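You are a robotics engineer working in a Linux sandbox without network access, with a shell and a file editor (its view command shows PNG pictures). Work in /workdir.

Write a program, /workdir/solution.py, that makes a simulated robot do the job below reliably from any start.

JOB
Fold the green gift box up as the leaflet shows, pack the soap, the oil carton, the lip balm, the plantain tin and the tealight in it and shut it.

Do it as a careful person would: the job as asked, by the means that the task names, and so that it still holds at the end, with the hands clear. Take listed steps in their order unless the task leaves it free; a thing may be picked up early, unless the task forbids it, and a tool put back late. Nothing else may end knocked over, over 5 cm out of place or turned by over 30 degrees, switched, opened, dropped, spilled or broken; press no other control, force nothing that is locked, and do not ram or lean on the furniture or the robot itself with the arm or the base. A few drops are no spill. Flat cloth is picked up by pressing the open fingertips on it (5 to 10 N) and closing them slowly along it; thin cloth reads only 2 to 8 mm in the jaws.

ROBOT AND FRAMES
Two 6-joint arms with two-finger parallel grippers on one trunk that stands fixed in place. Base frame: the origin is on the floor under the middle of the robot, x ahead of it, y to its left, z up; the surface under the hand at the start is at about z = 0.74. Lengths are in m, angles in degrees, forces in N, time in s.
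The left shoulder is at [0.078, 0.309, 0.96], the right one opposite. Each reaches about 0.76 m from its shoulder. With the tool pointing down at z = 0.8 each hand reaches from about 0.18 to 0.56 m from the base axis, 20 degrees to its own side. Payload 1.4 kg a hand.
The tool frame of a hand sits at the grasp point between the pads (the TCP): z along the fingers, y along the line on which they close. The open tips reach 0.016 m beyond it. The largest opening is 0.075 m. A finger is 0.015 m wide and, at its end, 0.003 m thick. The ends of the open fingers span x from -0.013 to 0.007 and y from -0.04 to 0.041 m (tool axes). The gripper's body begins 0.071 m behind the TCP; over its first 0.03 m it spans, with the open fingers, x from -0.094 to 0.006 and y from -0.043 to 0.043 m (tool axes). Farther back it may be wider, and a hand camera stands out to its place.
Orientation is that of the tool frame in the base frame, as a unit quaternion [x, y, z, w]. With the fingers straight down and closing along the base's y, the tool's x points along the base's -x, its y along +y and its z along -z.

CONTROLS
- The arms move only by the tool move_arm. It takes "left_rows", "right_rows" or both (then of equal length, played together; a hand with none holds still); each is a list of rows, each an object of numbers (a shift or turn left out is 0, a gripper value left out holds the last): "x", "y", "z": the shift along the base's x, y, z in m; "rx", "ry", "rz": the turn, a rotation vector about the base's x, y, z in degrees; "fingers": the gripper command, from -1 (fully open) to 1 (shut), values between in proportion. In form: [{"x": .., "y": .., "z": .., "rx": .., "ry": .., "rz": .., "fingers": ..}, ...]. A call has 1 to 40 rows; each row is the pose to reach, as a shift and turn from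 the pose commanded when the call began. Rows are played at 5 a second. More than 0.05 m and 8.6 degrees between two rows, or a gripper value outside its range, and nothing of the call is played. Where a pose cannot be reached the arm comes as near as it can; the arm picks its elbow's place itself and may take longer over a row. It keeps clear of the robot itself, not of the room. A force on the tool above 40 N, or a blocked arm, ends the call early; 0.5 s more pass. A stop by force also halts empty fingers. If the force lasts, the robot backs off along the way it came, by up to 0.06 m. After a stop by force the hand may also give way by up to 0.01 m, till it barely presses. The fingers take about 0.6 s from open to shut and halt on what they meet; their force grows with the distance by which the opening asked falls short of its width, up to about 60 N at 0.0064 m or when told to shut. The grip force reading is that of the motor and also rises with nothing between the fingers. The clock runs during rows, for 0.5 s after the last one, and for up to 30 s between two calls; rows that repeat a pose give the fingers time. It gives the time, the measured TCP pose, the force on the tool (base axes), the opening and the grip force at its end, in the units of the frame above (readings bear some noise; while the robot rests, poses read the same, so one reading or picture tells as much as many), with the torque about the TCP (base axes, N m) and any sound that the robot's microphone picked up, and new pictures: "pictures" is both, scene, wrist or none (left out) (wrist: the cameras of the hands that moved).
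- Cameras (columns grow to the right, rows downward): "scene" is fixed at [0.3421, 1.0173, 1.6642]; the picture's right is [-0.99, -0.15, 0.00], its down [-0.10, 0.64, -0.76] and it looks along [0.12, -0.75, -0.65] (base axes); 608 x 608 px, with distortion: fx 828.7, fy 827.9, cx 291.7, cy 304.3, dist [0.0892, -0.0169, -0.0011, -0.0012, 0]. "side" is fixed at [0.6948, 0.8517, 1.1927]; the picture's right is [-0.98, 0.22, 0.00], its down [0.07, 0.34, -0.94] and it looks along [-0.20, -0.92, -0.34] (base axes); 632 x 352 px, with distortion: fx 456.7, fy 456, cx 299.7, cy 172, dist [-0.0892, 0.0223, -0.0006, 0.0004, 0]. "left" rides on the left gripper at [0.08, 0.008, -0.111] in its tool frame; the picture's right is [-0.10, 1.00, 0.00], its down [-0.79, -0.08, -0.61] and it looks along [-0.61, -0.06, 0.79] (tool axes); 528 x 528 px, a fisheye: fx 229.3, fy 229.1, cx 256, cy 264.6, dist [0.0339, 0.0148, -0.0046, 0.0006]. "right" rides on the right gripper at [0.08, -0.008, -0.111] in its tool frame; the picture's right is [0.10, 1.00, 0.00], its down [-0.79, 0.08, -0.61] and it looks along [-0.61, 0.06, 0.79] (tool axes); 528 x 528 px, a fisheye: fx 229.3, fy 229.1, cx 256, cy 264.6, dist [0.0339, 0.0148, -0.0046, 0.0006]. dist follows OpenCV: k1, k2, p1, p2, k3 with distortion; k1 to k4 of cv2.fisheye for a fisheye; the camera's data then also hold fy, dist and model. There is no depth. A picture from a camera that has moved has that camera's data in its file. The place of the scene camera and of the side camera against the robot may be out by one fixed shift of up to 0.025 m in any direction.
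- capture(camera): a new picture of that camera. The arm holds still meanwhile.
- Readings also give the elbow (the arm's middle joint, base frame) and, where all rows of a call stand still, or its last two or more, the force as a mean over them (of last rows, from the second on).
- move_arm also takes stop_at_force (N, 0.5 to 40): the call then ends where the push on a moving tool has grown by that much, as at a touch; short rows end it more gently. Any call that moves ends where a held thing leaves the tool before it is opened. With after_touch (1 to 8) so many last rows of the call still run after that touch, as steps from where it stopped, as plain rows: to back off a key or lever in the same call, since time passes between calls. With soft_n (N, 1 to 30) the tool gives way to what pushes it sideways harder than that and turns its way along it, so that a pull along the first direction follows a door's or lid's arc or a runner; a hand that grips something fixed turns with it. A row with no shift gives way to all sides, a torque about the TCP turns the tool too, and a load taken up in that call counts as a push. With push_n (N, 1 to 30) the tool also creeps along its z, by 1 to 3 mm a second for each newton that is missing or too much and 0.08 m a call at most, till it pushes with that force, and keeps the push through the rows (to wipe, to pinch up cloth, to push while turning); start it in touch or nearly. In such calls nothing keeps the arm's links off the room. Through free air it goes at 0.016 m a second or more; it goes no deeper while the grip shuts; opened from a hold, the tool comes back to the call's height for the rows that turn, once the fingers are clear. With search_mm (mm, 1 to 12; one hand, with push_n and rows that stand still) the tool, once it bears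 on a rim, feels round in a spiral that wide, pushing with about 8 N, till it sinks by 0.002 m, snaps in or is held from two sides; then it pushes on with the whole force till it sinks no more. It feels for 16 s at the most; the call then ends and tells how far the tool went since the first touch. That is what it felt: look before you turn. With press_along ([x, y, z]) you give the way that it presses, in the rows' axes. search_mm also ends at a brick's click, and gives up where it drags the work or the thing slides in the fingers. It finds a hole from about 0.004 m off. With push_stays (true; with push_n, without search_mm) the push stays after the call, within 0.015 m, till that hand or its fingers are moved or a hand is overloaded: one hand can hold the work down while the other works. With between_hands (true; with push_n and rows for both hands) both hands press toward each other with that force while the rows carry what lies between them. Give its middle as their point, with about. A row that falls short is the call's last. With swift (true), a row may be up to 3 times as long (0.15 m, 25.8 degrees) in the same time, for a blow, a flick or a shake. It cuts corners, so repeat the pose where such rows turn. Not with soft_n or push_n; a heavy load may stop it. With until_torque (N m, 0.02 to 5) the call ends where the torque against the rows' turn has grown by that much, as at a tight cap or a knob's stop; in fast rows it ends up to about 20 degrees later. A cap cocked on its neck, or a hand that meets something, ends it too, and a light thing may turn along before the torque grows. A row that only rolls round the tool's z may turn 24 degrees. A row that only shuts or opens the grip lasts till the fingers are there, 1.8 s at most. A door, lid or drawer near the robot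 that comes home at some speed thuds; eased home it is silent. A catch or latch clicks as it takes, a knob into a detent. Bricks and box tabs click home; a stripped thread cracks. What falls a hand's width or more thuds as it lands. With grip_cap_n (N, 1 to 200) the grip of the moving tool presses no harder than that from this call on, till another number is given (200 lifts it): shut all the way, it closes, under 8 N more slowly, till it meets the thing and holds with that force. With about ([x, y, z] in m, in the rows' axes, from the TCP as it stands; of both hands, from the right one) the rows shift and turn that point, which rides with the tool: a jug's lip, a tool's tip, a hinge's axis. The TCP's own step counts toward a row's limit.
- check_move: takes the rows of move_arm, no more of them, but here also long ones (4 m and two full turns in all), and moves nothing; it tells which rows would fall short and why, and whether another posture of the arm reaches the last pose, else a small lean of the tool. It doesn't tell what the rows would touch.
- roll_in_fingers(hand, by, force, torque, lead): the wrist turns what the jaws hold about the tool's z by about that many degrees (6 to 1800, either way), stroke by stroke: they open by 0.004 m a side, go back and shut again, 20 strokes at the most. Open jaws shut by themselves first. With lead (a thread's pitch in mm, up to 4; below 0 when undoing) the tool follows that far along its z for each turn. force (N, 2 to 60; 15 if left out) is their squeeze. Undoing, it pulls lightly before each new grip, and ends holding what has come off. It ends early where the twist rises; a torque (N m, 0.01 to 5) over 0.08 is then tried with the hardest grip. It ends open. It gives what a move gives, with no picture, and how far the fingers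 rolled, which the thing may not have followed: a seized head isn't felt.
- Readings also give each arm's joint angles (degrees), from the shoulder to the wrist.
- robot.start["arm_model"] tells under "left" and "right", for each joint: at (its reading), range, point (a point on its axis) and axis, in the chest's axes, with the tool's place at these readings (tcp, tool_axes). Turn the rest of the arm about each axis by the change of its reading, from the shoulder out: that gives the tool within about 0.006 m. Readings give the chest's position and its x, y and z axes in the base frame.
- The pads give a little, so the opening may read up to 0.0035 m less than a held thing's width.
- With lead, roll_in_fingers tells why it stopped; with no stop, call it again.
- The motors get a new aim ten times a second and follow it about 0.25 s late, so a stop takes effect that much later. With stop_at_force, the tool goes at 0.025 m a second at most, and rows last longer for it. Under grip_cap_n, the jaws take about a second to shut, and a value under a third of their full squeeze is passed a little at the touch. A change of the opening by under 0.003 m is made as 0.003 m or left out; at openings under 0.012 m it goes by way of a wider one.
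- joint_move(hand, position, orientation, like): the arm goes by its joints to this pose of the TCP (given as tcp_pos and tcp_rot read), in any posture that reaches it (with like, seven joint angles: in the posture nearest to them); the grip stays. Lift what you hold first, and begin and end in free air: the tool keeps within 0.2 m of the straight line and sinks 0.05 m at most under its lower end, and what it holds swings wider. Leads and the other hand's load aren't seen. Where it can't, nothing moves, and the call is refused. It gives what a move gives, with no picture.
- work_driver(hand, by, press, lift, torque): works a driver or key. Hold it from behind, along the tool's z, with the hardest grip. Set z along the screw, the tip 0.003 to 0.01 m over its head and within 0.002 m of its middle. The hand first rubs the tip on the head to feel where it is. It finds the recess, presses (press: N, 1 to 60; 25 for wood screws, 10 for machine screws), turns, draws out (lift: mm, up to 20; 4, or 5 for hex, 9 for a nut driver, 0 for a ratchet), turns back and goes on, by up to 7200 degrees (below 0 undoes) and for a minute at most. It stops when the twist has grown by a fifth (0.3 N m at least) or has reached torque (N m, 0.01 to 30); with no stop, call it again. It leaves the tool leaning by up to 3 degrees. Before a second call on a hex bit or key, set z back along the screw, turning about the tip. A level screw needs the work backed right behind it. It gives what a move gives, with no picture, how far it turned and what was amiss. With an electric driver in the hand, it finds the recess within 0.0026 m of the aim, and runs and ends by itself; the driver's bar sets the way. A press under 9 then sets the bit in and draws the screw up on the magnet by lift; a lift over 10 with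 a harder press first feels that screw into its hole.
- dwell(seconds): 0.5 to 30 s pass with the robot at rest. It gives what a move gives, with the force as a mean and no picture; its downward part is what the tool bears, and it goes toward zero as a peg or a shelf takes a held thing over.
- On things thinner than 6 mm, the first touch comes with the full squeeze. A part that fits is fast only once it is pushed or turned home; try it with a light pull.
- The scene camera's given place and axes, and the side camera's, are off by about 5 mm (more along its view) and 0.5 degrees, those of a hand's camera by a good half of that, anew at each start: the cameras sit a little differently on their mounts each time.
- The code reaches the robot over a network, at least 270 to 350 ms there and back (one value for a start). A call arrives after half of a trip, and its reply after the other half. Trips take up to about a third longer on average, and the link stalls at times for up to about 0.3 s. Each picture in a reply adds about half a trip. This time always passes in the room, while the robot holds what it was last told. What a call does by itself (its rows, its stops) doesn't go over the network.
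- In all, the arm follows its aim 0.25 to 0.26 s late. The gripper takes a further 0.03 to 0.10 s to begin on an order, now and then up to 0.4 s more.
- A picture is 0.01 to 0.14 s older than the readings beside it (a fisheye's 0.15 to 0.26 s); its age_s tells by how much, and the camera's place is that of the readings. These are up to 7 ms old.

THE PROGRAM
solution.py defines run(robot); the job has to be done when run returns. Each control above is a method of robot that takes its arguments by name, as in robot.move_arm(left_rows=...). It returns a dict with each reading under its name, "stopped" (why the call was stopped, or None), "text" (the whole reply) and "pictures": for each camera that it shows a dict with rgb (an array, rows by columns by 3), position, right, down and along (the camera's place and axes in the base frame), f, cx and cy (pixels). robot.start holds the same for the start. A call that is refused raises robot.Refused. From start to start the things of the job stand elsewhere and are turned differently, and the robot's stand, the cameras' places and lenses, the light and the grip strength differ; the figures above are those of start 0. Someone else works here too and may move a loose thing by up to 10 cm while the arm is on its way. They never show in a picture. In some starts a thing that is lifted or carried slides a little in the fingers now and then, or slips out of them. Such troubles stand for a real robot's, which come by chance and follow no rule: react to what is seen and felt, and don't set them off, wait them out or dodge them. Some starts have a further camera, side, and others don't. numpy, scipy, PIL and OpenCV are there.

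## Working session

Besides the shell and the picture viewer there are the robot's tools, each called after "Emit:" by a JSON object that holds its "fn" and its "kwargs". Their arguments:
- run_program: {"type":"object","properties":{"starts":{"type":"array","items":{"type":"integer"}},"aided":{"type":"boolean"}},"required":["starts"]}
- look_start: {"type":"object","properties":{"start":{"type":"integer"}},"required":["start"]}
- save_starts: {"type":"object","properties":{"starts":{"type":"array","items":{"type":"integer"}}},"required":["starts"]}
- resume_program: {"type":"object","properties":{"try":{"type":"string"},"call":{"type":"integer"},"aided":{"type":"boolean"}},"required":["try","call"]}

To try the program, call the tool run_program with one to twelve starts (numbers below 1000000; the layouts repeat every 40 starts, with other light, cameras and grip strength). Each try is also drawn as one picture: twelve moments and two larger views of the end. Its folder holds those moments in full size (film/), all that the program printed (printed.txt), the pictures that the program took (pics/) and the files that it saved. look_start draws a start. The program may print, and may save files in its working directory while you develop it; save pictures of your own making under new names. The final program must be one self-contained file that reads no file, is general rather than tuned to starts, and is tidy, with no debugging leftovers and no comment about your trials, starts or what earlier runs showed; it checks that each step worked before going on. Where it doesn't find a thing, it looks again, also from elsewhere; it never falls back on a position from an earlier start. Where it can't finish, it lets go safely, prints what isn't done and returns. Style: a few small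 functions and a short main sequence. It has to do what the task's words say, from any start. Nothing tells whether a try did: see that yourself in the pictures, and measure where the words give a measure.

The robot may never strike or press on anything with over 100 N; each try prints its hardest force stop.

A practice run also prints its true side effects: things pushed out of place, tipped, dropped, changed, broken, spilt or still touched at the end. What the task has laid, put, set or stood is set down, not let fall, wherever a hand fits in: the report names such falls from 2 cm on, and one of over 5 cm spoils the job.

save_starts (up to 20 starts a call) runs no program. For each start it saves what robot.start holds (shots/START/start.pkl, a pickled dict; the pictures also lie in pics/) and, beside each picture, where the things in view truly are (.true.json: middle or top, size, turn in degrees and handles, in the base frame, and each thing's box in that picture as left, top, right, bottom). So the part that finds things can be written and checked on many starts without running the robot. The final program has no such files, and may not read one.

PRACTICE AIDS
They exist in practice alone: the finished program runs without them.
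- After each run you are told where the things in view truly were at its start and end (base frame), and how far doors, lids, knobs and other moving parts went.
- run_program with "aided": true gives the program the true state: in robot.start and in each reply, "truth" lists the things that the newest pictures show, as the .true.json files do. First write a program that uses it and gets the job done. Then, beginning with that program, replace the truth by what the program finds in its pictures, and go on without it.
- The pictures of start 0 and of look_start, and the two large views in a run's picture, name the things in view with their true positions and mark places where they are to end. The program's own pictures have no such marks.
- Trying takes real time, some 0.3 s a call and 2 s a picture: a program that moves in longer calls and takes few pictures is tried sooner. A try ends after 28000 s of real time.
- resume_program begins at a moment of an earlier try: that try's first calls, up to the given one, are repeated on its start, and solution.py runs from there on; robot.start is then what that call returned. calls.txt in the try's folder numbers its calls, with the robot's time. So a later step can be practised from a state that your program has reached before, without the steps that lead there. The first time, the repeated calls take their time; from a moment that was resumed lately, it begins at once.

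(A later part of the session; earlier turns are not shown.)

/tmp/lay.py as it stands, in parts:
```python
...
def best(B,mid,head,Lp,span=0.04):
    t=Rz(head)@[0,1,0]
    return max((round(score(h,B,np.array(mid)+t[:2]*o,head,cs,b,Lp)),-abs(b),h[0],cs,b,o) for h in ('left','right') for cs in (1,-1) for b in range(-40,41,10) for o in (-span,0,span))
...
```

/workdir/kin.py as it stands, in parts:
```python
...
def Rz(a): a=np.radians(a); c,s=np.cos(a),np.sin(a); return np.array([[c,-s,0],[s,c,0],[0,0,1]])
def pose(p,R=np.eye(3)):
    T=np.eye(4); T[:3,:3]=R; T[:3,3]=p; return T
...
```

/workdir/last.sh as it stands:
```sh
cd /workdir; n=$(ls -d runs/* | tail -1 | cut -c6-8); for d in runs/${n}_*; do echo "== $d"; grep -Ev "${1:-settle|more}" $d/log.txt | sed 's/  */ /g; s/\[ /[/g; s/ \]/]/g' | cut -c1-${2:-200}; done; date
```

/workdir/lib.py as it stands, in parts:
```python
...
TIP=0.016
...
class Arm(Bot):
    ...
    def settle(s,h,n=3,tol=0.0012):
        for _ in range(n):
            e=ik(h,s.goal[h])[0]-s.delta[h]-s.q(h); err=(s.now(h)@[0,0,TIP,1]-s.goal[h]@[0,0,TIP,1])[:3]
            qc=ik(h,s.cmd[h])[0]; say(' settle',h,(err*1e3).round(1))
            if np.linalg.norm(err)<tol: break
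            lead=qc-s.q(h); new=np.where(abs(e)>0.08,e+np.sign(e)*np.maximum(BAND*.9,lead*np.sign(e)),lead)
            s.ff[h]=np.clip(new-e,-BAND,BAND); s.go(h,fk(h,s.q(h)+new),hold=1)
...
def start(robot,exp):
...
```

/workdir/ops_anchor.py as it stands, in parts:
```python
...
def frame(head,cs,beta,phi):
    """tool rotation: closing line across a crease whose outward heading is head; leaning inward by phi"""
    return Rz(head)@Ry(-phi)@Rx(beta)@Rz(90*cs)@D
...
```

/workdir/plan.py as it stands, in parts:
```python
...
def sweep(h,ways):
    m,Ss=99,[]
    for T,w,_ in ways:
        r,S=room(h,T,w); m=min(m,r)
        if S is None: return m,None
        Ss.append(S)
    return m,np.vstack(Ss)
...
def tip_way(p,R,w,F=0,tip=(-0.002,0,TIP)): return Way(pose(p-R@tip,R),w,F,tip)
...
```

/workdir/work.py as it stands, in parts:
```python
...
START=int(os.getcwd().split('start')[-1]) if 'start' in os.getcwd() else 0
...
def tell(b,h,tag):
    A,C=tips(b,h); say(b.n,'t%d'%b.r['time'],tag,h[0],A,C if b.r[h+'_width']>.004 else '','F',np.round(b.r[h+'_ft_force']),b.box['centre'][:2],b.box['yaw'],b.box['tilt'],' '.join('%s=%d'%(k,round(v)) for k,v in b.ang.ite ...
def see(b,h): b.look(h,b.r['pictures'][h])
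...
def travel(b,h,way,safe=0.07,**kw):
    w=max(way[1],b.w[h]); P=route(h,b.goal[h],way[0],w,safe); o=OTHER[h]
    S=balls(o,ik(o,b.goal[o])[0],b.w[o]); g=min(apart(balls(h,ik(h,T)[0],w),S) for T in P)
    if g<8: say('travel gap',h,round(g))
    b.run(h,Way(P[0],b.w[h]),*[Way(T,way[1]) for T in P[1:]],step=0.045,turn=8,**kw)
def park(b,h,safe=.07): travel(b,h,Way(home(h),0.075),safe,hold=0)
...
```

```bash
cd /workdir; bash last.sh 'settle|look' 170
```

```text
== runs/031_start24
plan right (array([0.1015, 0.]), 1, 0) (-0.04, -0.05) (25, 44, 55)
5 t19 hold l [-48.4 -47.9 -4.8] F [-5. 5. 28.] [0.399, -0.106] 156.0 0 
margin right 0.353802155740766
10 t32 edge r [84.2 3.2 5.5] [144.4 2.5 -0.] F [8. -3. 6.] [0.399, -0.106] 156.0 0 
11 t34 arc12 r [83.6 3.8 10.1] [143.8 3.1 4.4] F [13. -1. -4.] [0.399, -0.106] 156.0 0 side+=3
12 t36 arc30 r [52. 8.4 24.6] [111.1 8.4 14.] F [11. 5. -3.] [0.399, -0.107] 156.0 0 
13 t38 arc52 r [63.5 5.6 33.6] [123.2 5.5 27.3] F [13. 5. -1.] [0.399, -0.107] 156.0 0 
14 t41 arc160 r [33.8 -0.1 12.9] [68.6 -0.2 9.4] F [9. 3. -2.] [0.399, -0.107] 156.0 0 
15 t44 up r [75.7 -0.7 71.2] [115.9 -0.7 67.6] F [-3. -0. -4.] [0.399, -0.107] 156.0 0 
plan left (array([-0.1015, 0.]), 1, 10) (0.04, -0.05) (53, 46, 25)
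21 t70 hold r [32.1 -57.4 -0.6] F [-1. -3. 30.] [0.4, -0.105] 156.0 0 
26 t83 edge l [-88.3 4.6 6.2] [-148.6 4.9 1.3] F [-10. 8. 3.] [0.4, -0.105] 156.0 0 
27 t86 arc12 l [-50.7 3.5 43.5] [-109.3 3. 30.7] F [-1. -1. -2.] [0.401, -0.105] 156.0 0 
28 t88 arc30 l [-51. 3.4 48.8] [-109.8 3.3 36.6] F [0. -1. -5.] [0.401, -0.105] 156.0 0 
29 t90 arc52 l [-72.3 2. 36.7] [-132.1 2.8 31.4] F [-6. 8. 1.] [0.401, -0.105] 156.0 0 
30 t93 arc160 l [-41. 1.4 14.4] [-75.9 1.6 11.6] F [-6. 8. 2.] [0.401, -0.105] 156.0 0 
31 t96 up l [-79.2 -0.6 69.6] [-119.1 -0.4 66.2] F [-0. 2. -3.] [0.401, -0.105] 156.0 0 
== runs/031_start64
plan right (array([0.1015, 0.]), 1, 0) (-0.04, -0.05) (25, 44, 55)
5 t19 hold l [-47.7 -46.1 -6.1] F [-4. 5. 29.] [0.398, -0.106] 156.0 0 
margin right 1.5583988862668718
10 t32 edge r [88. -0.7 6.4] [148.1 -1.3 1.1] F [15. 1. 4.] [0.399, -0.106] 156.0 0 
11 t34 arc12 r [61.5 10.1 18.6] [120.7 10. 9.] F [7. 3. -1.] [0.399, -0.107] 156.0 0 side+=1
12 t36 arc30 r [54. 3.7 28.1] [113.1 3.2 17.8] F [13. 4. -1.] [0.399, -0.107] 156.0 0 side+=1
13 t38 arc52 r [64.3 3.8 33.3] [123.9 3.4 26.9] F [14. 6. -2.] [0.399, -0.107] 156.0 0 side+=1
14 t41 arc160 r [33. -1.3 9.8] [67.8 -1.4 6.2] F [5. 2. -2.] [0.399, -0.107] 156.0 0 side+=1
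15 t44 up r [77.9 1.9 71.7] [118. 1.9 68.4] F [4. 2. -2.] [0.399, -0.107] 156.0 0 side+=1
plan left (array([-0.1015, 0.]), 1, 10) (0.04, -0.05) (53, 46, 25)
21 t70 hold r [31. -55.6 -1.7] F [-2. -3. 30.] [0.399, -0.106] 156.0 0 side+=1
26 t83 edge l [-90.9 5.4 3.8] [-150.8 5.5 -0.3] F [-8. 6. 4.] [0.399, -0.106] 156.0 0 side+=1
27 t85 arc12 l [-60.4 3.7 36.2] [-119.1 3.4 25.6] F [-1. -1. -3.] [0.4, -0.106] 156.0 0 side+=1
28 t87 arc30 l [-59. 3. 42.9] [-117.8 3. 32.5] F [-1. 0. -4.] [0.4, -0.106] 156.0 0 side+=1
29 t89 arc52 l [-72.2 -0.1 36.4] [-131.6 0.5 31.] F [-5. 8. 1.] [0.4, -0.105] 156.0 0 side+=1
30 t92 arc160 l [-40.3 0.8 14.4] [-74.8 0.8 11.6] F [-8. 9. 1.] [0.4, -0.105] 156.0 0 side+=1
31 t95 up l [-79.4 -3.4 70.2] [-118.8 -3.2 66.9] F [2. 0. -3.] [0.4, -0.105] 156.0 0 side+=1
== runs/031_start76
plan right (array([0.1015, 0.]), 1, 10) (-0.04, -0.05) (54, 60, 35)
5 t20 hold l [-49.7 -52.1 -2.3] F [-3. 2. 26.] [0.394, -0.103] 160.0 0 
10 t33 edge r [90.5 4.8 5.] [150.7 4.2 0.7] F [10. -3. 5.] [0.394, -0.103] 160.0 0 
11 t36 arc12 r [84.7 6.7 10.1] [145. 6.2 4.6] F [10. -2. -4.] [0.394, -0.103] 160.0 0 side+=2
12 t37 arc30 r [53.3 4.7 24.5] [112.3 4.9 13.7] F [10. 4. -2.] [0.394, -0.103] 160.0 0 
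13 t39 arc52 r [67.6 1.7 35.2] [127.3 1.7 29.3] F [11. 4. -2.] [0.394, -0.103] 160.0 0 
14 t43 arc160 r [37.5 -1.8 15.2] [72.5 -1.9 11.9] F [6. 1. -1.] [0.394, -0.103] 160.0 0 
15 t46 up r [76.8 -1.4 68.4] [116.5 -1.5 64.8] F [-2. -0. -3.] [0.394, -0.103] 160.0 0 
plan left (array([-0.1015, 0.]), 1, 10) (0.04, -0.05) (45, 33, 28)
21 t72 hold r [33.7 -54.2 -2.2] F [-3. -4. 27.] [0.395, -0.102] 160.0 0 
26 t85 edge l [-90.3 4.7 5.] [-150.5 4.6 0.5] F [-10. 5. 4.] [0.396, -0.102] 160.0 0 
27 t87 arc12 l [-50.7 2.7 43.2] [-109.1 1.9 30.6] F [-0. -0. -2.] [0.397, -0.102] 160.0 0 
28 t89 arc30 l [-51. 3.9 48.7] [-109.5 3.2 36.4] F [0. 0. -4.] [0.397, -0.102] 160.0 0 
29 t91 arc52 l [-72.5 2.5 36.9] [-132. 3. 31.4] F [-4. 7. 1.] [0.397, -0.102] 160.0 0 
30 t94 arc160 l [-38.4 1.8 15.7] [-73.1 1.6 12.6] F [-6. 9. 1.] [0.397, -0.102] 160.0 0 
31 t97 up l [-79.7 -0.4 70.2] [-119.8 -0.5 66.7] F [-0. 2. -4.] [0.397, -0.102] 160.0 0 
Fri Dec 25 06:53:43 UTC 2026
```

```bash
cd /workdir; for d in runs/028_start24 runs/028_start64 runs/027_start24; do echo == $d; grep -Ev "settle|look|STOP" $d/log.txt | sed 's/  */ /g; s/\[ /[/g; s/ \]/]/g; s/\[0\.[0-9]*, [-0-9.]*, [0-9.]*\]//' | cut -c1-130 | head -22; done
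```

```text
== runs/028_start24
7 down r [97.6 -1.7 3.5] [155. -1.9 0.5] F [1. 1. 21.] w 57.4 g 0.1  156.0 0 
8 grip r [95.9 -0.1 3.3] [145.2 -0.1 1.1] F [4. -1. 18.] w 49.4 g 9.4  156.0 0 
9 lean r [90.3 -1.1 1.] [122.6 -1.3 34.6] F [-8. -2. 26.] w 46.6 g 0.1  156.0 0 side+=4
10 grip r [97.7 1.3 3.8] [144.3 2. 3.] F [5. 1. 18.] w 46.6 g 9.1  155.0 0 side+=4
11 lean r [91.9 0.1 1.7] [123.5 0.7 34.6] F [-3. -4. 22.] w 45.6 g 2.2  155.0 0 side+=52
12 grip r [97. 1.3 3.6] [141.8 2.1 2.9] F [6. 0. 17.] w 44.9 g 21.9  155.0 0 side+=18
14 lean r [82.8 -3.3 -3.5] [111.6 -2.3 25.7] F [-8. -4. 28.] w 41.0 g 0.0  155.0 0 side+=30
15 grip r [94.4 -1.5 1.6] [134.4 0.3 1.] F [5. 1. 21.] w 40.1 g 3.0  155.0 0 
16 more r [96. -1.8 1.6] [127.2 -0.5 1.1] F [5. -1. 20.] w 31.2 g 3.7  155.0 0 
17 lean r [90.6 -0.8 -0.1] [110.7 -1. 20.9] F [-1. -4. 21.] w 29.0 g 0.1  155.0 0 side+=10
18 grip r [98.1 -0.2 1.7] [125.6 0.9 1.5] F [6. -1. 20.] w 27.6 g 2.1  155.0 1 side+=1
19 more r [100.2 0.1 1.6] [118.7 0.8 1.4] F [6. -0. 20.] w 18.5 g 1.9  155.0 0 
20 more r [101.1 -0.1 1.6] [109.7 0.2 1.6] F [3. -2. 20.] w 8.6 g 2.1  155.0 0 
21 over r [98.7 -0.4 2.5] [103.9 -0.6 7.8] F [4. -3. 12.] w 7.4 g 0.1  155.0 0 
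22 anchor r [73.5 -7.3 3.] [147.8 -7.7 7.1] F [2. -2. 23.] w 74.4 g 0.2  157.0 0 side+=11
23 flat r [114. -5.4 3.7] [117.6 -6.2 11.2] F [6. -2. 11.] w 8.4 g 0.0  160.0 4 wing+=2 side+=4
24 up r [110. -15.4 65.] [184.7 -19.1 69.1] F [-2. -0. -3.] w 74.9 g 0.0  160.0 0 wing+=2 side+=14
NOTE 30 ["right hand out of reach, approached as far as the arm can: row 6 (row 6: the arm would meet the robot's body; short by 0
y", line 142, in g
 out=fn(s,*a,**k); s.snaps[s.n]=(s.r['time'],s.r['left_tcp_pos'],s.r['right_tcp_pos'],copy.deepcopy({k:getattr(s,k) for k in KEEP}
 File "/workdir/lib.py", line 130, in run_ways
 s.play({h:rows+[rows[-1]]*hold},{h:fs},pic,**kw)
== runs/028_start64
7 down r [98. -1. 2.4] [155.9 -0.8 -0.2] F [-1. 1. 20.] w 58.0 g 0.1  156.0 0 
8 grip r [96.2 1. 2.3] [144.7 1.5 0.3] F [6. -1. 19.] w 48.6 g 4.4  156.0 0 
9 lean r [90.1 0.3 0.5] [122.5 0.3 34.2] F [-7. -4. 27.] w 46.7 g 0.1  156.0 0 side+=1
10 grip r [97.5 1.6 2.3] [144.8 2.3 1.3] F [3. -1. 18.] w 47.3 g 10.6  155.0 0 side+=2
11 lean r [94.8 2.7 2.1] [124.3 1.9 34.] F [-3. -2. 22.] w 43.5 g 0.1  156.0 0 side+=11
12 grip r [100.2 2.4 2.6] [143.5 2.4 2.3] F [4. -1. 18.] w 43.3 g 12.7  156.0 2 back=1 side+=5
13 lean r [91.1 0.4 1.6] [120.9 0.6 32.9] F [-1. -2. 22.] w 43.2 g 12.5  156.0 0 side+=50
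14 grip r [102.6 3.1 2.7] [143.2 3. 2.9] F [6. -1. 18.] w 40.6 g 12.4  156.0 1 side+=8
15 lean r [93.2 1.4 4.] [120.9 1.7 33.7] F [-3. -4. 24.] w 40.6 g 11.4  156.0 0 side+=55
16 grip r [101.5 2.8 3.6] [140.4 2.7 3.6] F [6. -1. 19.] w 38.9 g 16.9  156.0 0 side+=17
17 lean r [91.6 1.6 4.6] [118. 1.7 33.1] F [-3. -3. 25.] w 38.9 g 17.0  156.0 0 side+=65
18 over r [95.3 3.7 10.2] [120.3 3.2 36.9] F [-2. -2. 16.] w 36.6 g 11.7  156.0 0 side+=65
19 anchor r [69. -9.2 2.6] [143.4 -11.6 7.4] F [2. 0. 19.] w 74.6 g 0.3  158.0 0 side+=25
20 flat r [75.6 -10.1 12.7] [79.9 -11. 25.2] F [2. -3. 14.] w 13.3 g 5.3  155.0 0 side+=141 bear+=-8 fear+=-8
21 up r [72.1 -18.8 75.1] [146.8 -16.9 81.9] F [-1. 1. -3.] w 75.0 g 0.0  155.0 0 side+=76 bear+=-1 fear+=-1
27 down r [-158.4 -4.5 0.5] [-101.7 -3.9 2.6] F [2. -2. 25.] w 56.8 g 0.1  155.0 0 side+=76 bear+=-1 fear+=-1
28 grip r [-147.6 -5.7 1.] [-101.9 -5.7 2.7] F [-8. -2. 14.] w 45.7 g 5.6  155.0 0 side+=76 bear+=-1 fear+=-1
29 lean r [-130.4 -5.6 34.3] [-99.2 -5.9 3.4] F [-6. 3. 15.] w 43.9 g 14.1  155.0 0 side-=48 side+=76 bear+=-1 fear+=-1
30 grip r [-144.8 -6.1 2.2] [-101.5 -5.8 3.5] F [-6. -3. 16.] w 43.3 g 14.4  155.0 0 side-=16 side+=76 bear+=-1 fear+=-1
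31 lean r [-129.8 -5.6 33.5] [-98.9 -5.5 3.3] F [-5. 2. 15.] w 43.2 g 13.1  155.0 0 side-=62 side+=76 bear+=-1 fear+=-1
32 grip r [-142.8 -6.6 2.5] [-102. -6.3 3.8] F [-7. -2. 16.] w 40.8 g 14.8  155.0 0 side-=25 side+=76 bear+=-1 fear+=-1
33 lean r [-126. -6.6 32.6] [-97.7 -7.2 4.4] F [-5. 3. 17.] w 39.9 g 8.9  155.0 0 side-=73 side+=76 bear+=-1 fear+=-1
== runs/027_start24
7 down r [-157.3 -1.2 2.1] [-99.8 -1.3 3.9] F [-1. -2. 28.] w 57.6 g 0.1  156.0 0 
8 grip r [-147.8 -3.2 2.2] [-99.8 -2.5 4.] F [-8. -3. 21.] w 48.0 g 11.2  155.0 0 
9 lean r [-130. -2.4 38.] [-97.3 -1.8 5.3] F [-6. 3. 15.] w 46.3 g 0.1  155.0 0 side-=48
10 grip r [-145.2 -2.4 3.3] [-100.6 -1.3 4.8] F [-8. -2. 16.] w 44.6 g 10.9  155.0 0 side-=20
12 lean r [-128.5 -2.5 35.5] [-97.6 -2.2 5.3] F [-4. 4. 16.] w 43.2 g 2.3  155.0 0 side-=68
14 grip r [-138.2 -1.5 2.9] [-99.7 -0.5 4.8] F [-8. -2. 17.] w 38.6 g 1.4  155.0 0 side-=35
15 more r [-135.6 -1.6 2.8] [-99.6 -0.7 4.5] F [-8. -1. 19.] w 36.0 g 1.5  155.0 0 side-=40
16 more r [-125.9 -1.2 2.6] [-99.6 -0.4 3.8] F [-9. -3. 22.] w 26.4 g 1.9  155.0 0 side-=54
17 more r [-116.2 -1.2 3.1] [-98.9 -0.7 3.9] F [-8. -0. 22.] w 17.3 g 1.2  155.0 0 side-=67
18 more r [-106.9 -1. 3.7] [-98. -0.8 4.1] F [-9. -2. 22.] w 8.9 g 0.7  155.0 0 side-=78
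19 more r [-103.1 -1. 3.7] [-97.6 -0.8 4.] F [-6. -2. 21.] w 5.5 g 0.4  155.0 0 side-=82
20 over r [-101.2 1. 10.] [-96.4 1.1 5.3] F [-5. 6. 16.] w 6.7 g 14.6  156.0 0 side-=125
21 wait r [-98.5 0.7 9.3] [-94.7 0.8 5.4] F [-1. 2. 13.] w 5.5 g 0.0  156.0 0 side-=130
22 up r [-128.2 4.6 69.6] [-92.2 4.7 69.6] F [-0. 0. -3.] w 36.0 g 0.1  156.0 0 side-=76
23 later r [-128.4 3.1 70.] [-92.4 3.2 69.9] F [-2. 1. -4.] w 36.0 g 0.1  156.0 0 side-=76
29 down r [96.4 -1.8 2.5] [153.5 -2. -0.4] F [-1. 1. 20.] w 57.1 g 0.1  156.0 0 side-=76
30 grip r [95.8 -0.8 3.4] [145.5 -0.9 1.2] F [2. -1. 14.] w 49.7 g 4.0  156.0 0 side-=76
31 more r [97.8 -0.7 3.6] [145.1 -0.9 1.8] F [6. -1. 14.] w 47.3 g 4.2  156.0 0 side-=76 side+=1
32 more r [99.6 -0.7 3.5] [144.7 -0.9 2.4] F [6. -1. 13.] w 45.1 g 7.0  156.0 0 side-=76 side+=2
33 lean r [94.6 -0.9 1.4] [124.3 -1.4 32.5] F [-4. -2. 20.] w 43.0 g 0.1  156.0 0 side-=76
34 grip r [102.8 0.3 3.7] [143.4 0.2 3.3] F [5. -0. 14.] w 40.6 g 1.8  156.0 0 side-=76
35 more r [104.8 0. 3.4] [136. -0. 3.4] F [6. -2. 14.] w 31.2 g 0.0  156.0 0 side-=76
```

```bash
cd /workdir; cat >> work.py <<'EOF'
def anchor(B,mid,head,cs,beta):
    """ways with the inner fingertip d inside the crease, the tool leaning inward about it by phi"""
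    out=Rz(head)@[1,0,0]
    def A(d,phi,w,N=0,z=CARD,shut=False):
        R=frame(head,cs,beta,phi); tip=R.T@(Rz(head)@Ry(-phi)@[-w/2-.0012,0,0])+[-0.002,0,TIP]
        T,_,F=tip_way((B@[*(np.array([*mid,z])-out*(d+.0012)),1])[:3],B[:3,:3]@R,w,N,tip)
        return T,0 if shut else w,F
    return A
EOF
cat > solution.py <<'EOF'
import sys; sys.path.insert(0,'/workdir')
from work import *
def run(robot): start(robot,exp)
def exp(b):
    park(b,'left'); park(b,'right'); L=.0476; h='right'
    mid,head,cs,beta=((.1015,0),0,1,20) if START<100 else ((-.1015,0),180,-1,-20)
    A=anchor(b.B.copy(),mid,head,cs,beta); d=.008; w=d+L+.007; N=17
    travel(b,h,A(d,-3,w,z=.03),hold=2,pic='wrist'); see(b,h)
    V=[(200,-3,0),(5,-3,0),(5,-5,0),(8,-5,0),(5,-5,1),(3,-5,0),(200,-5,1),(8,-5,1),(5,-7,0),(200,-7,0)]
    for cap,p0,fast in V:
        A=anchor(b.B.copy(),mid,head,cs,beta)
        b.run(h,A(d,p0,w,z=.012),step=.008,hold=0,grip_cap_n=200); b.settle(h,1)
        b.run(h,A(d,p0,w,z=.007),A(d,p0,w),*[A(d,p0,w,n) for n in (2,4,7,10,N)],hold=0)
        if cap>100:
            b.run(h,*[A(d,p0,x,N) for x in (w-.003,w-.006,w-.0095)],hold=1); wg=w-.0095
            if b.r[h+'_gripper_force']<3.5: wg-=.0031; b.run(h,A(d,p0,wg,N),hold=1)
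        else:
            wg=d+L; b.run(h,A(d,p0,w-.003,N),A(d,p0,w-.006,N),hold=0); b.w[h]=0; b.run(h,A(d,p0,wg,N,shut=True),hold=2,grip_cap_n=cap)
        tell(b,h,'cap %d p%d f%d w%.1f g%.1f'%(cap,p0,fast,b.r[h+'_width']*1e3,b.r[h+'_gripper_force']))
        b.run(h,*[A(d,p,wg,N,shut=cap<100) for p in np.linspace(p0,11,4 if fast else 12)],hold=1); tell(b,h,'   lean w%.1f g%.1f'%(b.r[h+'_width']*1e3,b.r[h+'_gripper_force']))
        b.w[h]=b.r[h+'_width']; b.run(h,A(d,11,w+.005,N),A(d,11,w+.005,0),A(d,5,w,z=.012),hold=0)
EOF
python3 mock.py 24;python3 mock.py 104
```

```text
time 147.79999999999998 calls 70

time 146.6 calls 70
```

Emit:
{"fn": "run_program", "kwargs": {"starts": [24,64,104], "aided": true}}

```text
start 24: the program ran to its end; ended at 176 s after 72 calls; force stops 0; side effects: none; picture: runs/032_start24/film.png
truly, at the start (base frame, m): green gift box middle [0.398, -0.106, 0.741], turned 156.0 degrees; soap middle [0.339, 0.307, 0.75], turned -7.0 degrees; green gift box inside top [0.397, -0.107, 0.743], turned 156.0 degrees; oil carton middle [0.38, -0.518, 0.751], turned 153.0 degrees; lip balm middle [0.389, -0.411, 0.751], turned -65.0 degrees; plantain tin middle [0.345, 0.199, 0.749], turned 168.0 degrees; tealight middle [0.458, 0.235, 0.748], turned -103.0 degrees; green gift box lid middle [0.325, -0.267, 0.741], turned to -0.0 degrees (shut 90.0, open 0.0); green gift box back wall middle [0.361, -0.189, 0.741], turned to -0.0 degrees (shut 90.0, open 0.0); green gift box left lid wing middle [0.429, -0.317, 0.741], turned to 0.0 degrees (shut 90.0, open 0.0); green gift box lid flap middle [0.292, -0.342, 0.741], turned to 0.0 degrees (shut 90.0, open 0.0); green gift box right front ear middle [0.321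, 0.03, 0.741], turned to -0.0 degrees (shut 90.0, open 0.0); green gift box left back ear middle [0.476, -0.24, 0.741], turned to 0.0 degrees (shut 90.0, open 0.0); green gift box right lid wing middle [0.219, -0.222, 0.741], turned to 0.0 degrees (shut 90.0, open 0.0); green gift box right back ear middle [0.246, -0.137, 0.741], turned to 0.0 degrees (shut 90.0, open 0.0); green gift box right side middle [0.283, -0.054, 0.741], turned to 0.0 degrees (shut 90.0, open 0.0)
truly, at the end (base frame, m): green gift box middle [0.422, -0.111, 0.741], turned 155.0 degrees; soap middle [0.339, 0.307, 0.75], turned -7.0 degrees; green gift box inside top [0.421, -0.113, 0.743], turned 155.0 degrees; oil carton middle [0.38, -0.518, 0.751], turned 153.0 degrees; lip balm middle [0.389, -0.411, 0.751], turned -65.0 degrees; plantain tin middle [0.345, 0.199, 0.749], turned 168.0 degrees; tealight middle [0.458, 0.235, 0.748], turned -103.0 degrees; green gift box left side middle [0.536, -0.165, 0.742], turned to 0.0 degrees (shut 90.0, open 0.0); green gift box left back ear middle [0.497, -0.247, 0.742], turned to 0.3 degrees (shut 90.0, open 0.0); green gift box left front ear middle [0.575, -0.082, 0.742], turned to 0.1 degrees (shut 90.0, open 0.0); green gift box back wall middle [0.383, -0.194, 0.742], turned to 0.0 degrees (shut 90.0, open 0.0); green gift box front wall middle [0.461, -0.029, 0.742], turned to 0.0 degrees (shut 90.0, open 0.0); green gift box left lid wing middle [0.449, -0.323, 0.742], turned to 0.1 degrees (shut 90.0, open 0.0); green gift box wall top middle [0.473, -0.004, 0.742], turned to -0.0 degrees (shut 90.0, open 0.0); green gift box inner wall middle [0.484, 0.021, 0.742], turned to -0.0 degrees (shut 90.0, open 0.0); green gift box lid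 middle [0.346, -0.271, 0.742], turned to -0.0 degrees (shut 90.0, open 0.0)
truly, parts that move: green gift box lid turns from 90 (shut) to 0 (open) degrees: -0 at the start, -0.1 to -0 on the way, -0 at the end; green gift box back wall turns from 90 (shut) to 0 (open) degrees: -0 at the start, -0 to 0.1 on the way, 0 at the end; green gift box left lid wing turns from 90 (shut) to 0 (open) degrees: 0 at the start, 0 to 0.1 on the way, 0.1 at the end; green gift box lid flap turns from 90 (shut) to 0 (open) degrees: 0 at the start, 0 to 0 on the way, 0 at the end; green gift box right front ear turns from 90 (shut) to 0 (open) degrees: -0 at the start, -0 to -0 on the way, -0 at the end; green gift box left back ear turns from 90 (shut) to 0 (open) degrees: 0 at the start, 0 to 0.3 on the way, 0.3 at the end; green gift box right lid wing turns from 90 (shut) to 0 (open) degrees: 0 at the start, 0 to 0 on the way, 0 at the end; green gift box right back ear turns from 90 (shut) to 0 (open) degrees: 0 at the start, 0 to 0 on the way, 0 at the end

start 64: the program ran to its end; ended at 166 s after 72 calls; force stops 0; side effects: none; picture: runs/032_start64/film.png
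truly, at the start (base frame, m): green gift box middle [0.398, -0.106, 0.741], turned 156.0 degrees; soap middle [0.34, 0.307, 0.75], turned -7.0 degrees; green gift box inside top [0.397, -0.107, 0.743], turned 156.0 degrees; oil carton middle [0.379, -0.518, 0.751], turned 153.0 degrees; lip balm middle [0.389, -0.411, 0.751], turned -65.0 degrees; plantain tin middle [0.345, 0.198, 0.749], turned 168.0 degrees; tealight middle [0.458, 0.235, 0.748], turned -103.0 degrees; green gift box right front ear middle [0.321, 0.03, 0.741], turned to -0.0 degrees (shut 90.0, open 0.0); green gift box right side middle [0.283, -0.054, 0.741], turned to 0.0 degrees (shut 90.0, open 0.0); green gift box inner wall middle [0.458, 0.028, 0.741], turned to -0.0 degrees (shut 90.0, open 0.0); green gift box wall top middle [0.447, 0.003, 0.741], turned to -0.0 degrees (shut 90.0, open 0.0); green gift box front wall middle [0.436, -0.023, 0.741], turned to -0.0 degrees (shut 90.0, open 0.0); green gift box lid middle [0.325, -0.267, 0.741], turned to -0.0 degrees (shut 90.0, open 0.0); green gift box back wall middle [0.36, -0.189, 0.741], turned to -0.0 degrees (shut 90.0, open 0.0); green gift box right lid wing middle [0.219, -0.223, 0.741], turned to 0.0 degrees (shut 90.0, open 0.0); green gift box lid flap middle [0.291, -0.342, 0.741], turned to 0.0 degrees (shut 90.0, open 0.0)
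truly, at the end (base frame, m): green gift box middle [0.415, -0.109, 0.742], turned 155.0 degrees; soap middle [0.34, 0.307, 0.75], turned -7.0 degrees; green gift box inside top [0.414, -0.111, 0.743], turned 155.0 degrees; oil carton middle [0.379, -0.518, 0.751], turned 153.0 degrees; lip balm middle [0.389, -0.411, 0.751], turned -65.0 degrees; plantain tin middle [0.345, 0.198, 0.749], turned 168.0 degrees; tealight middle [0.458, 0.235, 0.748], turned -103.0 degrees; green gift box left side middle [0.529, -0.162, 0.742], turned to 1.4 degrees (shut 90.0, open 0.0); green gift box left back ear middle [0.491, -0.244, 0.742], turned to 0.2 degrees (shut 90.0, open 0.0); green gift box left front ear middle [0.568, -0.078, 0.742], turned to 0.0 degrees (shut 90.0, open 0.0); green gift box back wall middle [0.376, -0.192, 0.742], turned to -0.0 degrees (shut 90.0, open 0.0); green gift box front wall middle [0.453, -0.027, 0.742], turned to 0.0 degrees (shut 90.0, open 0.0); green gift box left lid wing middle [0.444, -0.321, 0.742], turned to 0.0 degrees (shut 90.0, open 0.0); green gift box wall top middle [0.464, -0.001, 0.742], turned to -0.0 degrees (shut 90.0, open 0.0); green gift box inner wall middle [0.476, 0.024, 0.742], turned to -0.0 degrees (shut 90.0, open 0.0); green gift box lid middle [0.341, -0.271, 0.742], turned to -0.0 degrees (shut 90.0, open 0.0)
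truly, parts that move: green gift box right front ear turns from 90 (shut) to 0 (open) degrees: -0 at the start, -0 to -0 on the way, -0 at the end; green gift box right side turns from 90 (shut) to 0 (open) degrees: 0 at the start, 0 to 0 on the way, 0 at the end; green gift box inner wall turns from 90 (shut) to 0 (open) degrees: -0 at the start, -0 to -0 on the way, -0 at the end; green gift box wall top turns from 90 (shut) to 0 (open) degrees: -0 at the start, -0 to -0 on the way, -0 at the end; green gift box front wall turns from 90 (shut) to 0 (open) degrees: -0 at the start, -0 to 0.1 on the way, 0 at the end; green gift box lid turns from 90 (shut) to 0 (open) degrees: -0 at the start, -0.2 to -0 on the way, -0 at the end; green gift box back wall turns from 90 (shut) to 0 (open) degrees: -0 at the start, -0 to 0.2 on the way, -0 at the end; green gift box right lid wing turns from 90 (shut) to 0 (open) degrees: 0 at the start, 0 to 0 on the way, 0 at the end

start 104: the program ran to its end; ended at 30 s after 12 calls; force stops 1, the hardest at 40 N; side effects: none; picture: runs/032_start104/film.png
truly, at the start (base frame, m): green gift box middle [0.398, -0.106, 0.741], turned 156.0 degrees; soap middle [0.34, 0.307, 0.75], turned -7.0 degrees; green gift box inside top [0.397, -0.107, 0.743], turned 156.0 degrees; oil carton middle [0.379, -0.518, 0.751], turned 153.0 degrees; lip balm middle [0.389, -0.411, 0.751], turned -65.0 degrees; plantain tin middle [0.345, 0.198, 0.749], turned 168.0 degrees; tealight middle [0.458, 0.235, 0.748], turned -103.0 degrees; green gift box right front ear middle [0.321, 0.03, 0.741], turned to -0.0 degrees (shut 90.0, open 0.0); green gift box right side middle [0.283, -0.054, 0.741], turned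 to 0.0 degrees (shut 90.0, open 0.0); green gift box inner wall middle [0.458, 0.028, 0.741], turned to -0.0 degrees (shut 90.0, open 0.0); green gift box wall top middle [0.447, 0.003, 0.741], turned to -0.0 degrees (shut 90.0, open 0.0); green gift box front wall middle [0.436, -0.023, 0.741], turned to -0.0 degrees (shut 90.0, open 0.0); green gift box lid middle [0.325, -0.267, 0.741], turned to -0.0 degrees (shut 90.0, open 0.0); green gift box back wall middle [0.36, -0.189, 0.741], turned to -0.0 degrees (shut 90.0, open 0.0); green gift box right lid wing middle [0.219, -0.223, 0.741], turned to 0.0 degrees (shut 90.0, open 0.0); green gift box right back ear middle [0.246, -0.137, 0.741], turned to 0.0 degrees (shut 90.0, open 0.0)
truly, at the end (base frame, m): green gift box middle [0.395, -0.104, 0.741], turned 156.0 degrees; soap middle [0.34, 0.307, 0.75], turned -7.0 degrees; green gift box inside top [0.395, -0.106, 0.743], turned 156.0 degrees; oil carton middle [0.379, -0.518, 0.751], turned 153.0 degrees; lip balm middle [0.389, -0.411, 0.751], turned -65.0 degrees; plantain tin middle [0.345, 0.198, 0.749], turned 168.0 degrees; tealight middle [0.458, 0.235, 0.748], turned -103.0 degrees; green gift box right side middle [0.28, -0.052, 0.742], turned to 0.6 degrees (shut 90.0, open 0.0); green gift box right back ear middle [0.243, -0.135, 0.742], turned to 0.5 degrees (shut 90.0, open 0.0); green gift box right front ear middle [0.318, 0.032, 0.742], turned to 0.0 degrees (shut 90.0, open 0.0); green gift box back wall middle [0.358, -0.187, 0.742], turned to 0.1 degrees (shut 90.0, open 0.0); green gift box front wall middle [0.433, -0.021, 0.742], turned to 0.1 degrees (shut 90.0, open 0.0); green gift box right lid wing middle [0.216, -0.221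, 0.742], turned to 0.0 degrees (shut 90.0, open 0.0); green gift box wall top middle [0.444, 0.005, 0.742], turned to -0.0 degrees (shut 90.0, open 0.0); green gift box inner wall middle [0.456, 0.03, 0.742], turned to -0.0 degrees (shut 90.0, open 0.0); green gift box lid middle [0.322, -0.266, 0.742], turned to -0.1 degrees (shut 90.0, open 0.0)
truly, parts that move: green gift box right front ear turns from 90 (shut) to 0 (open) degrees: -0 at the start, -0 to -0 on the way, 0 at the end; green gift box right side turns from 90 (shut) to 0 (open) degrees: 0 at the start, 0 to 15.9 on the way, 0.6 at the end; green gift box inner wall turns from 90 (shut) to 0 (open) degrees: -0 at the start, -0 to -0 on the way, -0 at the end; green gift box wall top turns from 90 (shut) to 0 (open) degrees: -0 at the start, -0 to -0 on the way, -0 at the end; green gift box front wall turns from 90 (shut) to 0 (open) degrees: -0 at the start, -0 to 0.1 on the way, 0.1 at the end; green gift box lid turns from 90 (shut) to 0 (open) degrees: -0 at the start, -0.1 to -0 on the way, -0.1 at the end; green gift box back wall turns from 90 (shut) to 0 (open) degrees: -0 at the start, -0 to 0.2 on the way, 0.1 at the end; green gift box right lid wing turns from 90 (shut) to 0 (open) degrees: 0 at the start, 0 to 0 on the way, 0 at the end
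```

```bash
cd /workdir; bash last.sh 'settle|look' 170 | sed 's/ F \[[^]]*\] \[[^]]*\]//'
```

```text
== runs/032_start104
7 t19 cap 200 p-3 f0 w54.3 g8.3 r [-148.7 0.6 2.2] [-94.4 0.6 4.] 156.0 0 
8 t22 lean w53.7 g5.2 r [-145.8 0.9 15.3] [-93.2 0.8 4.6] 156.0 0 side-=16
STOP 12 stopped in row 4 (right hand): the force on the tool passed its limit at 40 N (the readings are from after the stop); the commanded pose is now the measured one
y", line 142, in g
 out=fn(s,*a,**k); s.snaps[s.n]=(s.r['time'],s.r['left_tcp_pos'],s.r['right_tcp_pos'],copy.deepcopy({k:getattr(s,k) for k in KEEP})); return out
 File "/workdir/lib.py", line 130, in run_ways
 s.play({h:rows+[rows[-1]]*hold},{h:fs},pic,**kw)
 ~~~~~~^^^^^^^^^^^^^^^^^^^^^^^^^^^^^^^^^^^^^^^^^^
 File "/workdir/lib.py", line 43, in play
 say('STOP',s.n,s.r['stopped']); raise Exception('stop')
 ^^^^^^^^^^^^^^^^^^^^^^^
Exception: stop

== runs/032_start24
7 t20 cap 200 p-3 f0 w54.7 g9.9 r [92.6 -2.5 3.8] [147.3 -2. 1.8] 156.0 0 
8 t24 lean w52.8 g0.0 r [91.9 -2.7 3.8] [143.7 -2.9 13.8] 156.0 0 
14 t39 cap 5 p-3 f0 w55.2 g7.8 r [92.4 -2.2 3.8] [147.5 -2.1 1.6] 156.0 0 
15 t43 lean w38.2 g0.0 r [91.9 -0.9 3.8] [129.4 -0.4 10.6] 155.0 0 
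21 t58 cap 5 p-5 f0 w49.9 g7.2 r [99.1 -1.5 3.7] [149. -0.7 1.2] 155.0 0 
22 t62 lean w26.6 g0.0 r [97.8 -2.2 3.6] [124. -2.3 8.6] 155.0 0 
28 t78 cap 8 p-5 f0 w51.1 g7.2 r [97.2 -0.9 3.9] [148.3 -0.1 1.3] 155.0 0 
29 t82 lean w33.8 g0.0 r [96.8 -0.8 3.7] [130. -0.8 10.2] 155.0 0 
35 t93 cap 5 p-5 f1 w52.8 g3.2 r [96.7 -3.8 3.8] [149.4 -2.9 1.1] 155.0 0 
36 t95 lean w49.9 g7.0 r [96. -2.4 3.8] [145. -2.2 13.7] 155.0 0 side+=14
42 t106 cap 3 p-5 f0 w53.0 g5.5 r [95.5 -3.6 3.8] [148.5 -2.7 1.1] 155.0 0 
43 t109 lean w42.5 g0.1 r [94. -1.6 3.8] [135.7 -1.8 12.] 155.0 0 
49 t120 cap 200 p-5 f1 w50.2 g2.9 r [97.6 -2.7 3.8] [147.7 -2. 1.4] 155.0 0 
50 t122 lean w49.4 g0.1 r [96. -2.5 3.7] [144.4 -2.4 13.6] 155.0 0 
56 t137 cap 8 p-5 f1 w49.0 g5.3 r [100.2 -3.4 3.6] [149.1 -3.2 1.] 155.0 0 
57 t140 lean w46.6 g9.4 r [98.9 0. 4.] [144.5 0.9 13.4] 154.0 0 side+=15
63 t155 cap 5 p-7 f0 w37.9 g6.9 r [110. -3. 3.8] [147.8 -2.9 1.2] 155.0 0 
64 t159 lean w0.0 g15.9 r [111.3 -2.7 4.2] 154.0 0 
70 t170 cap 200 p-7 f0 w49.4 g0.0 r [102.4 -1.3 4.4] [151.6 -1. 1.] 155.0 0 
71 t173 lean w49.4 g0.1 r [100.2 3.1 3.7] [148.3 2.8 14.8] 155.0 0 
== runs/032_start64
7 t20 cap 200 p-3 f0 w54.9 g11.1 r [92.2 -0.5 3.1] [147.1 0.1 1.2] 156.0 0 
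8 t23 lean w54.2 g7.7 r [91.2 -0.7 3.] [144.3 -0.7 13.8] 156.0 0 side+=15
14 t38 cap 5 p-3 f0 w49.5 g6.8 r [98.4 0.8 3.] [147.9 1.7 1.5] 155.0 0 side+=1
15 t42 lean w49.1 g5.2 r [96.8 0.8 3.3] [144.9 1.6 13.2] 155.0 0 side+=15
21 t57 cap 5 p-5 f0 w51.2 g7.6 r [97.7 -3.3 2.6] [148.8 -3. 0.2] 155.0 0 
22 t60 lean w50.8 g5.1 r [95.3 -2.3 3.] [145.1 -2. 13.] 155.0 0 side+=16
28 t76 cap 8 p-5 f0 w49.6 g5.8 r [99.4 -1.4 2.8] [149. -1.1 0.4] 155.0 0 side+=1
29 t79 lean w29.9 g0.0 r [101.1 -0.7 3.] [130.3 -0.7 9.2] 155.0 0 
35 t94 cap 5 p-5 f1 w51.9 g5.0 r [97.3 -3.3 2.7] [149.1 -2.6 0.2] 155.0 0 
36 t96 lean w51.3 g2.7 r [94.7 -1.9 3.] [145. -1.6 12.9] 155.0 0 side+=14
42 t107 cap 3 p-5 f0 w51.5 g3.4 r [97.9 -0.8 2.8] [149.4 -0.1 0.2] 155.0 0 side+=1
43 t111 lean w32.0 g0.0 r [96.9 -1.4 3.] [128.4 -1.5 8.9] 155.0 0 side+=2
49 t121 cap 200 p-5 f1 w49.5 g0.0 r [100.9 -2.8 2.7] [150.4 -2.4 0.3] 155.0 0 side+=2
50 t123 lean w49.3 g0.0 r [98.6 -2.4 3.] [146.7 -2.4 13.6] 155.0 0 side+=2
56 t133 cap 8 p-5 f1 w49.6 g7.9 r [99.4 -1.1 2.9] [148.9 -0.2 0.5] 155.0 0 side+=2
57 t135 lean w49.1 g5.3 r [97.2 -0.5 3.1] [145.3 -0. 13.] 155.0 0 side+=17
63 t145 cap 5 p-7 f0 w42.3 g7.8 r [105.8 -0.1 3.] [148. 0.5 0.3] 155.0 0 side+=1
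64 t149 lean w24.7 g0.1 r [105.2 -0.7 3.4] [129.3 -0.6 8.5] 155.0 0 
70 t159 cap 200 p-7 f0 w49.8 g0.0 r [102.6 -1. 3.1] [152.3 0.2 0.3] 155.0 0 side+=2
71 t163 lean w49.8 g0.1 r [99.7 -0.2 2.9] [148.3 -0.5 13.9] 155.0 0 side+=1
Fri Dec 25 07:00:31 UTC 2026
```

```bash
cd /workdir; cat >> work.py <<'EOF'
CREASES={'side-':((-.1015,0),180,.0476,.04),'side+':((.1015,0),0,.0476,.04),'wing-':((-.097,-.19),180,.04,.008),'wing+':((.097,-.19),0,.04,.008),
 'flap':((0,-.2386),-90,.0374,.06),'inner':((0,.1224),90,.0471,.02)}
def best_stroke(B,name,lean=45):
    mid,head,L,span=CREASES[name]; best=(-999,)
    for h,cs,beta,o in itertools.product(HANDS,(1,-1),range(-40,41,10),(-span,0,span)):
        if beta*cs>-25:
            m=np.array(mid)+(Rz(head)@[0,o,0])[:2]; A=anchor(B,m,head,cs,beta)
            r=sweep(h,[A(.012,-4,.07),A(.012,-4,.07,z=.05),A(.012,lean,.06),A(.03,lean,.02)])[0]; s=min(r,35)-abs(beta)*.15-abs(o)*60
            if s>best[0]: best=(s,h,m,cs,beta,r)
    return best
EOF
cat > /tmp/t.py <<'EOF'
import sys; sys.path[:0]=['/workdir','/tmp']
from work import *
from lay import L as LAY
for s,T in enumerate(LAY):
    b=T['green gift box']; B=pose([*b['centre'][:2],.74],Rz(b['yaw']-180)); o=[]
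    for n in CREASES:
        r=best_stroke(B,n); o.append('%4d %s%+d%4d'%(r[5],r[1][0],r[3],r[4]))
    print('%2d %.2f %5.2f %3d'%(s,*b['centre'][:2],b['yaw']%360-180),*o,sep='|')
EOF
python3 /tmp/t.py
```

```text
 0 0.47 -0.08 -18|  20 r-1 -30|  20 r+1  30|  22 r-1 -20|  30 r+1   0|  28 r+1  10|  20 l-1 -30
 1 0.49 -0.08  -7|  15 r-1 -40|  -8 r+1  40|   0 r+1 -10|   0 r-1  10|  28 r+1  10|  20 r-1 -30
 2 0.43 -0.00   6|  20 l+1  30|  20 l-1 -30|   0 r+1 -10|  -1 r-1   0|  30 r+1   0|  20 l-1 -30
 3 0.48  0.00  -8|  15 r-1 -40|  -1 r+1  40|  15 r-1 -40|  19 r-1  10|  28 r+1  10|  25 l-1 -20
 4 0.46  0.00 -14|  20 r-1 -30|  20 r+1  30|  25 r-1 -20|  30 r+1   0|  28 r+1  10|  28 l-1 -10
 5 0.42 -0.02 -13|  25 r-1 -20|  25 r+1  20|  28 r-1 -10|  30 r+1   0|  28 r+1  10|  27 l-1 -10
 6 0.41  0.04  -9|  25 r-1 -20|  20 r+1  30|  25 r-1 -10|  30 r+1   0|  28 r+1  10|  28 l-1 -10
 7 0.48  0.01  10|  16 l+1  30|   6 l-1 -40|  -2 l+1  20| -69 r-1   0|  28 r+1  10|  20 l-1 -30
 8 0.49  0.00 -11|  15 r-1 -40|  -3 r+1  40|  15 r-1 -40|  19 r-1  10|  28 r+1  10|  25 l-1 -20
 9 0.49  0.10  -1|  -2 r-1   0| -42 l+1 -20|  -1 r+1   0| -28 r+1  40|  25 r+1  20|  28 l-1 -10
10 0.37  0.07  24|  28 l+1  10|  30 l-1   0|  20 l+1  30|  15 l-1 -40|  30 r+1   0|  24 l-1 -20
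11 0.43  0.08  -9|  20 r-1 -30|  15 r+1  40|  25 r-1 -20|  28 r+1  10|  25 r+1  20|  30 l-1   0
12 0.41 -0.02   5|  20 l+1  30|  20 l-1 -30|   4 r+1 -20|  26 r-1   0|  30 r+1   0|  25 r-1 -20
13 0.45 -0.05  17|  25 l+1  20|  20 l-1 -30|  -3 r-1 -40| -43 r+1 -10|  30 r+1   0|  28 r-1 -10
14 0.49 -0.06  -3|   2 r-1 -40| -22 r+1  40|  -1 r+1 -20| -17 r-1  10|  28 r+1  10|  20 r-1 -30
15 0.52  0.04 -13|  15 r-1 -40| -37 r+1  40|  15 r-1 -40|  15 r+1  40|  25 r+1  20|  25 l-1 -20
16 0.43  0.01  -7|  20 r-1 -30|  17 r+1  30|  20 r-1 -30|  27 r+1   0|  28 r+1  10|  25 l-1 -20
17 0.38 -0.01   3|  18 l+1  20|  25 l-1 -20|  17 r+1 -10|  30 r+1   0|  30 r+1   0|  25 l-1 -20
18 0.46  0.07   7|  14 l+1  30|  14 l-1 -40|   0 r+1  20| -42 r-1  20|  28 r+1  10|  25 l-1 -20
19 0.45  0.01  -6|  19 r-1 -30|  15 r+1  40|  17 r-1 -30|  27 r-1   0|  28 r+1  10|  25 l-1 -20
20 0.34 -0.02  16|  15 r+1 -10|  30 l-1   0|  15 l+1  40|  30 r+1   0|  30 r+1   0|  28 r-1   0
21 0.42  0.10  15|  25 l+1  20|  28 l-1 -10|  15 l+1  40|  -7 l-1 -40|  28 r+1  10|  27 l-1 -10
22 0.47 -0.05   0|   8 r-1 -40| -14 r+1  40|   0 r+1 -20| -12 r-1   0|  30 r+1   0|  20 r-1 -30
23 0.32  0.05  22|   8 l+1   0|  30 l-1   0|  24 l+1  20|  30 r-1   0|  30 r+1   0|  12 l-1   0
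24 0.40 -0.11 -24|  28 r-1 -10|  30 r+1   0|  11 r-1  10|  30 r+1   0|  30 r+1   0|  25 r-1 -20
25 0.42  0.09 -25|  25 r-1 -20|  23 r+1  20|  21 r-1   0|  30 r+1   0|  24 l+1  10|  30 l-1   0
26 0.46  0.07  -1|  15 r-1 -40|  -9 l-1 -40|   8 r-1 -40|   0 r-1  20|  25 r+1  20|  28 l-1 -10
27 0.43 -0.01  -4|  20 r-1 -30|  15 r+1  40|  15 r-1 -30|  30 r-1   0|  28 r+1  10|  25 l-1 -20
28 0.41 -0.03  -6|  20 r-1 -30|  25 r+1  20|  21 r-1 -20|  30 r+1   0|  30 r+1   0|  25 l-1 -20
29 0.33  0.07  -2|   0 l-1  20|  30 l-1   0|  -6 r+1 -20|  30 r+1   0|  28 r+1  10|  30 l-1   0
30 0.38  0.02  -6|  19 r-1 -20|  25 l-1 -20|  20 r-1   0|  30 r+1   0|  27 r+1   0|  28 l-1 -10
31 0.42  0.10  -7|  20 r-1 -30|  15 l-1 -40|  25 r-1 -20|  28 r+1  10|  25 r+1  20|  30 l-1   0
32 0.47 -0.08  20|  20 l+1  30|  15 l-1 -40|  -3 r-1 -30| -59 r+1 -20|  28 r+1  10|  28 r-1 -10
33 0.43  0.05   1|  16 l+1  30|  17 l-1 -30|  14 r-1 -40|  19 r-1  10|  28 r+1  10|  27 l-1 -10
34 0.41  0.02 -13|  25 r-1 -20|  25 r+1  20|  23 r-1   0|  30 r+1   0|  28 r+1  10|  28 l-1 -10
35 0.48  0.05  -1|   7 r-1 -40| -24 l-1 -40|  -1 r+1  10|  -9 r-1  20|  28 r+1  10|  25 l-1 -20
36 0.39 -0.10 -20|  28 r-1 -10|  30 r+1   0|  13 r-1  10|  30 r+1   0|  30 r+1   0|  28 r-1 -10
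37 0.45 -0.03 -12|  20 r-1 -30|  20 r+1  30|  20 r-1 -20|  30 r+1   0|  28 r+1  10|  25 l-1 -20
38 0.48  0.07   6|  15 l+1  40|  -4 l+1 -20|   0 r+1  20| -52 r-1  20|  28 r+1  10|  25 l-1 -20
39 0.37  0.03   3|  13 l+1  10|  28 l-1 -10|  20 r-1 -20|  30 r+1   0|  30 r+1   0|  27 l-1 -10
```

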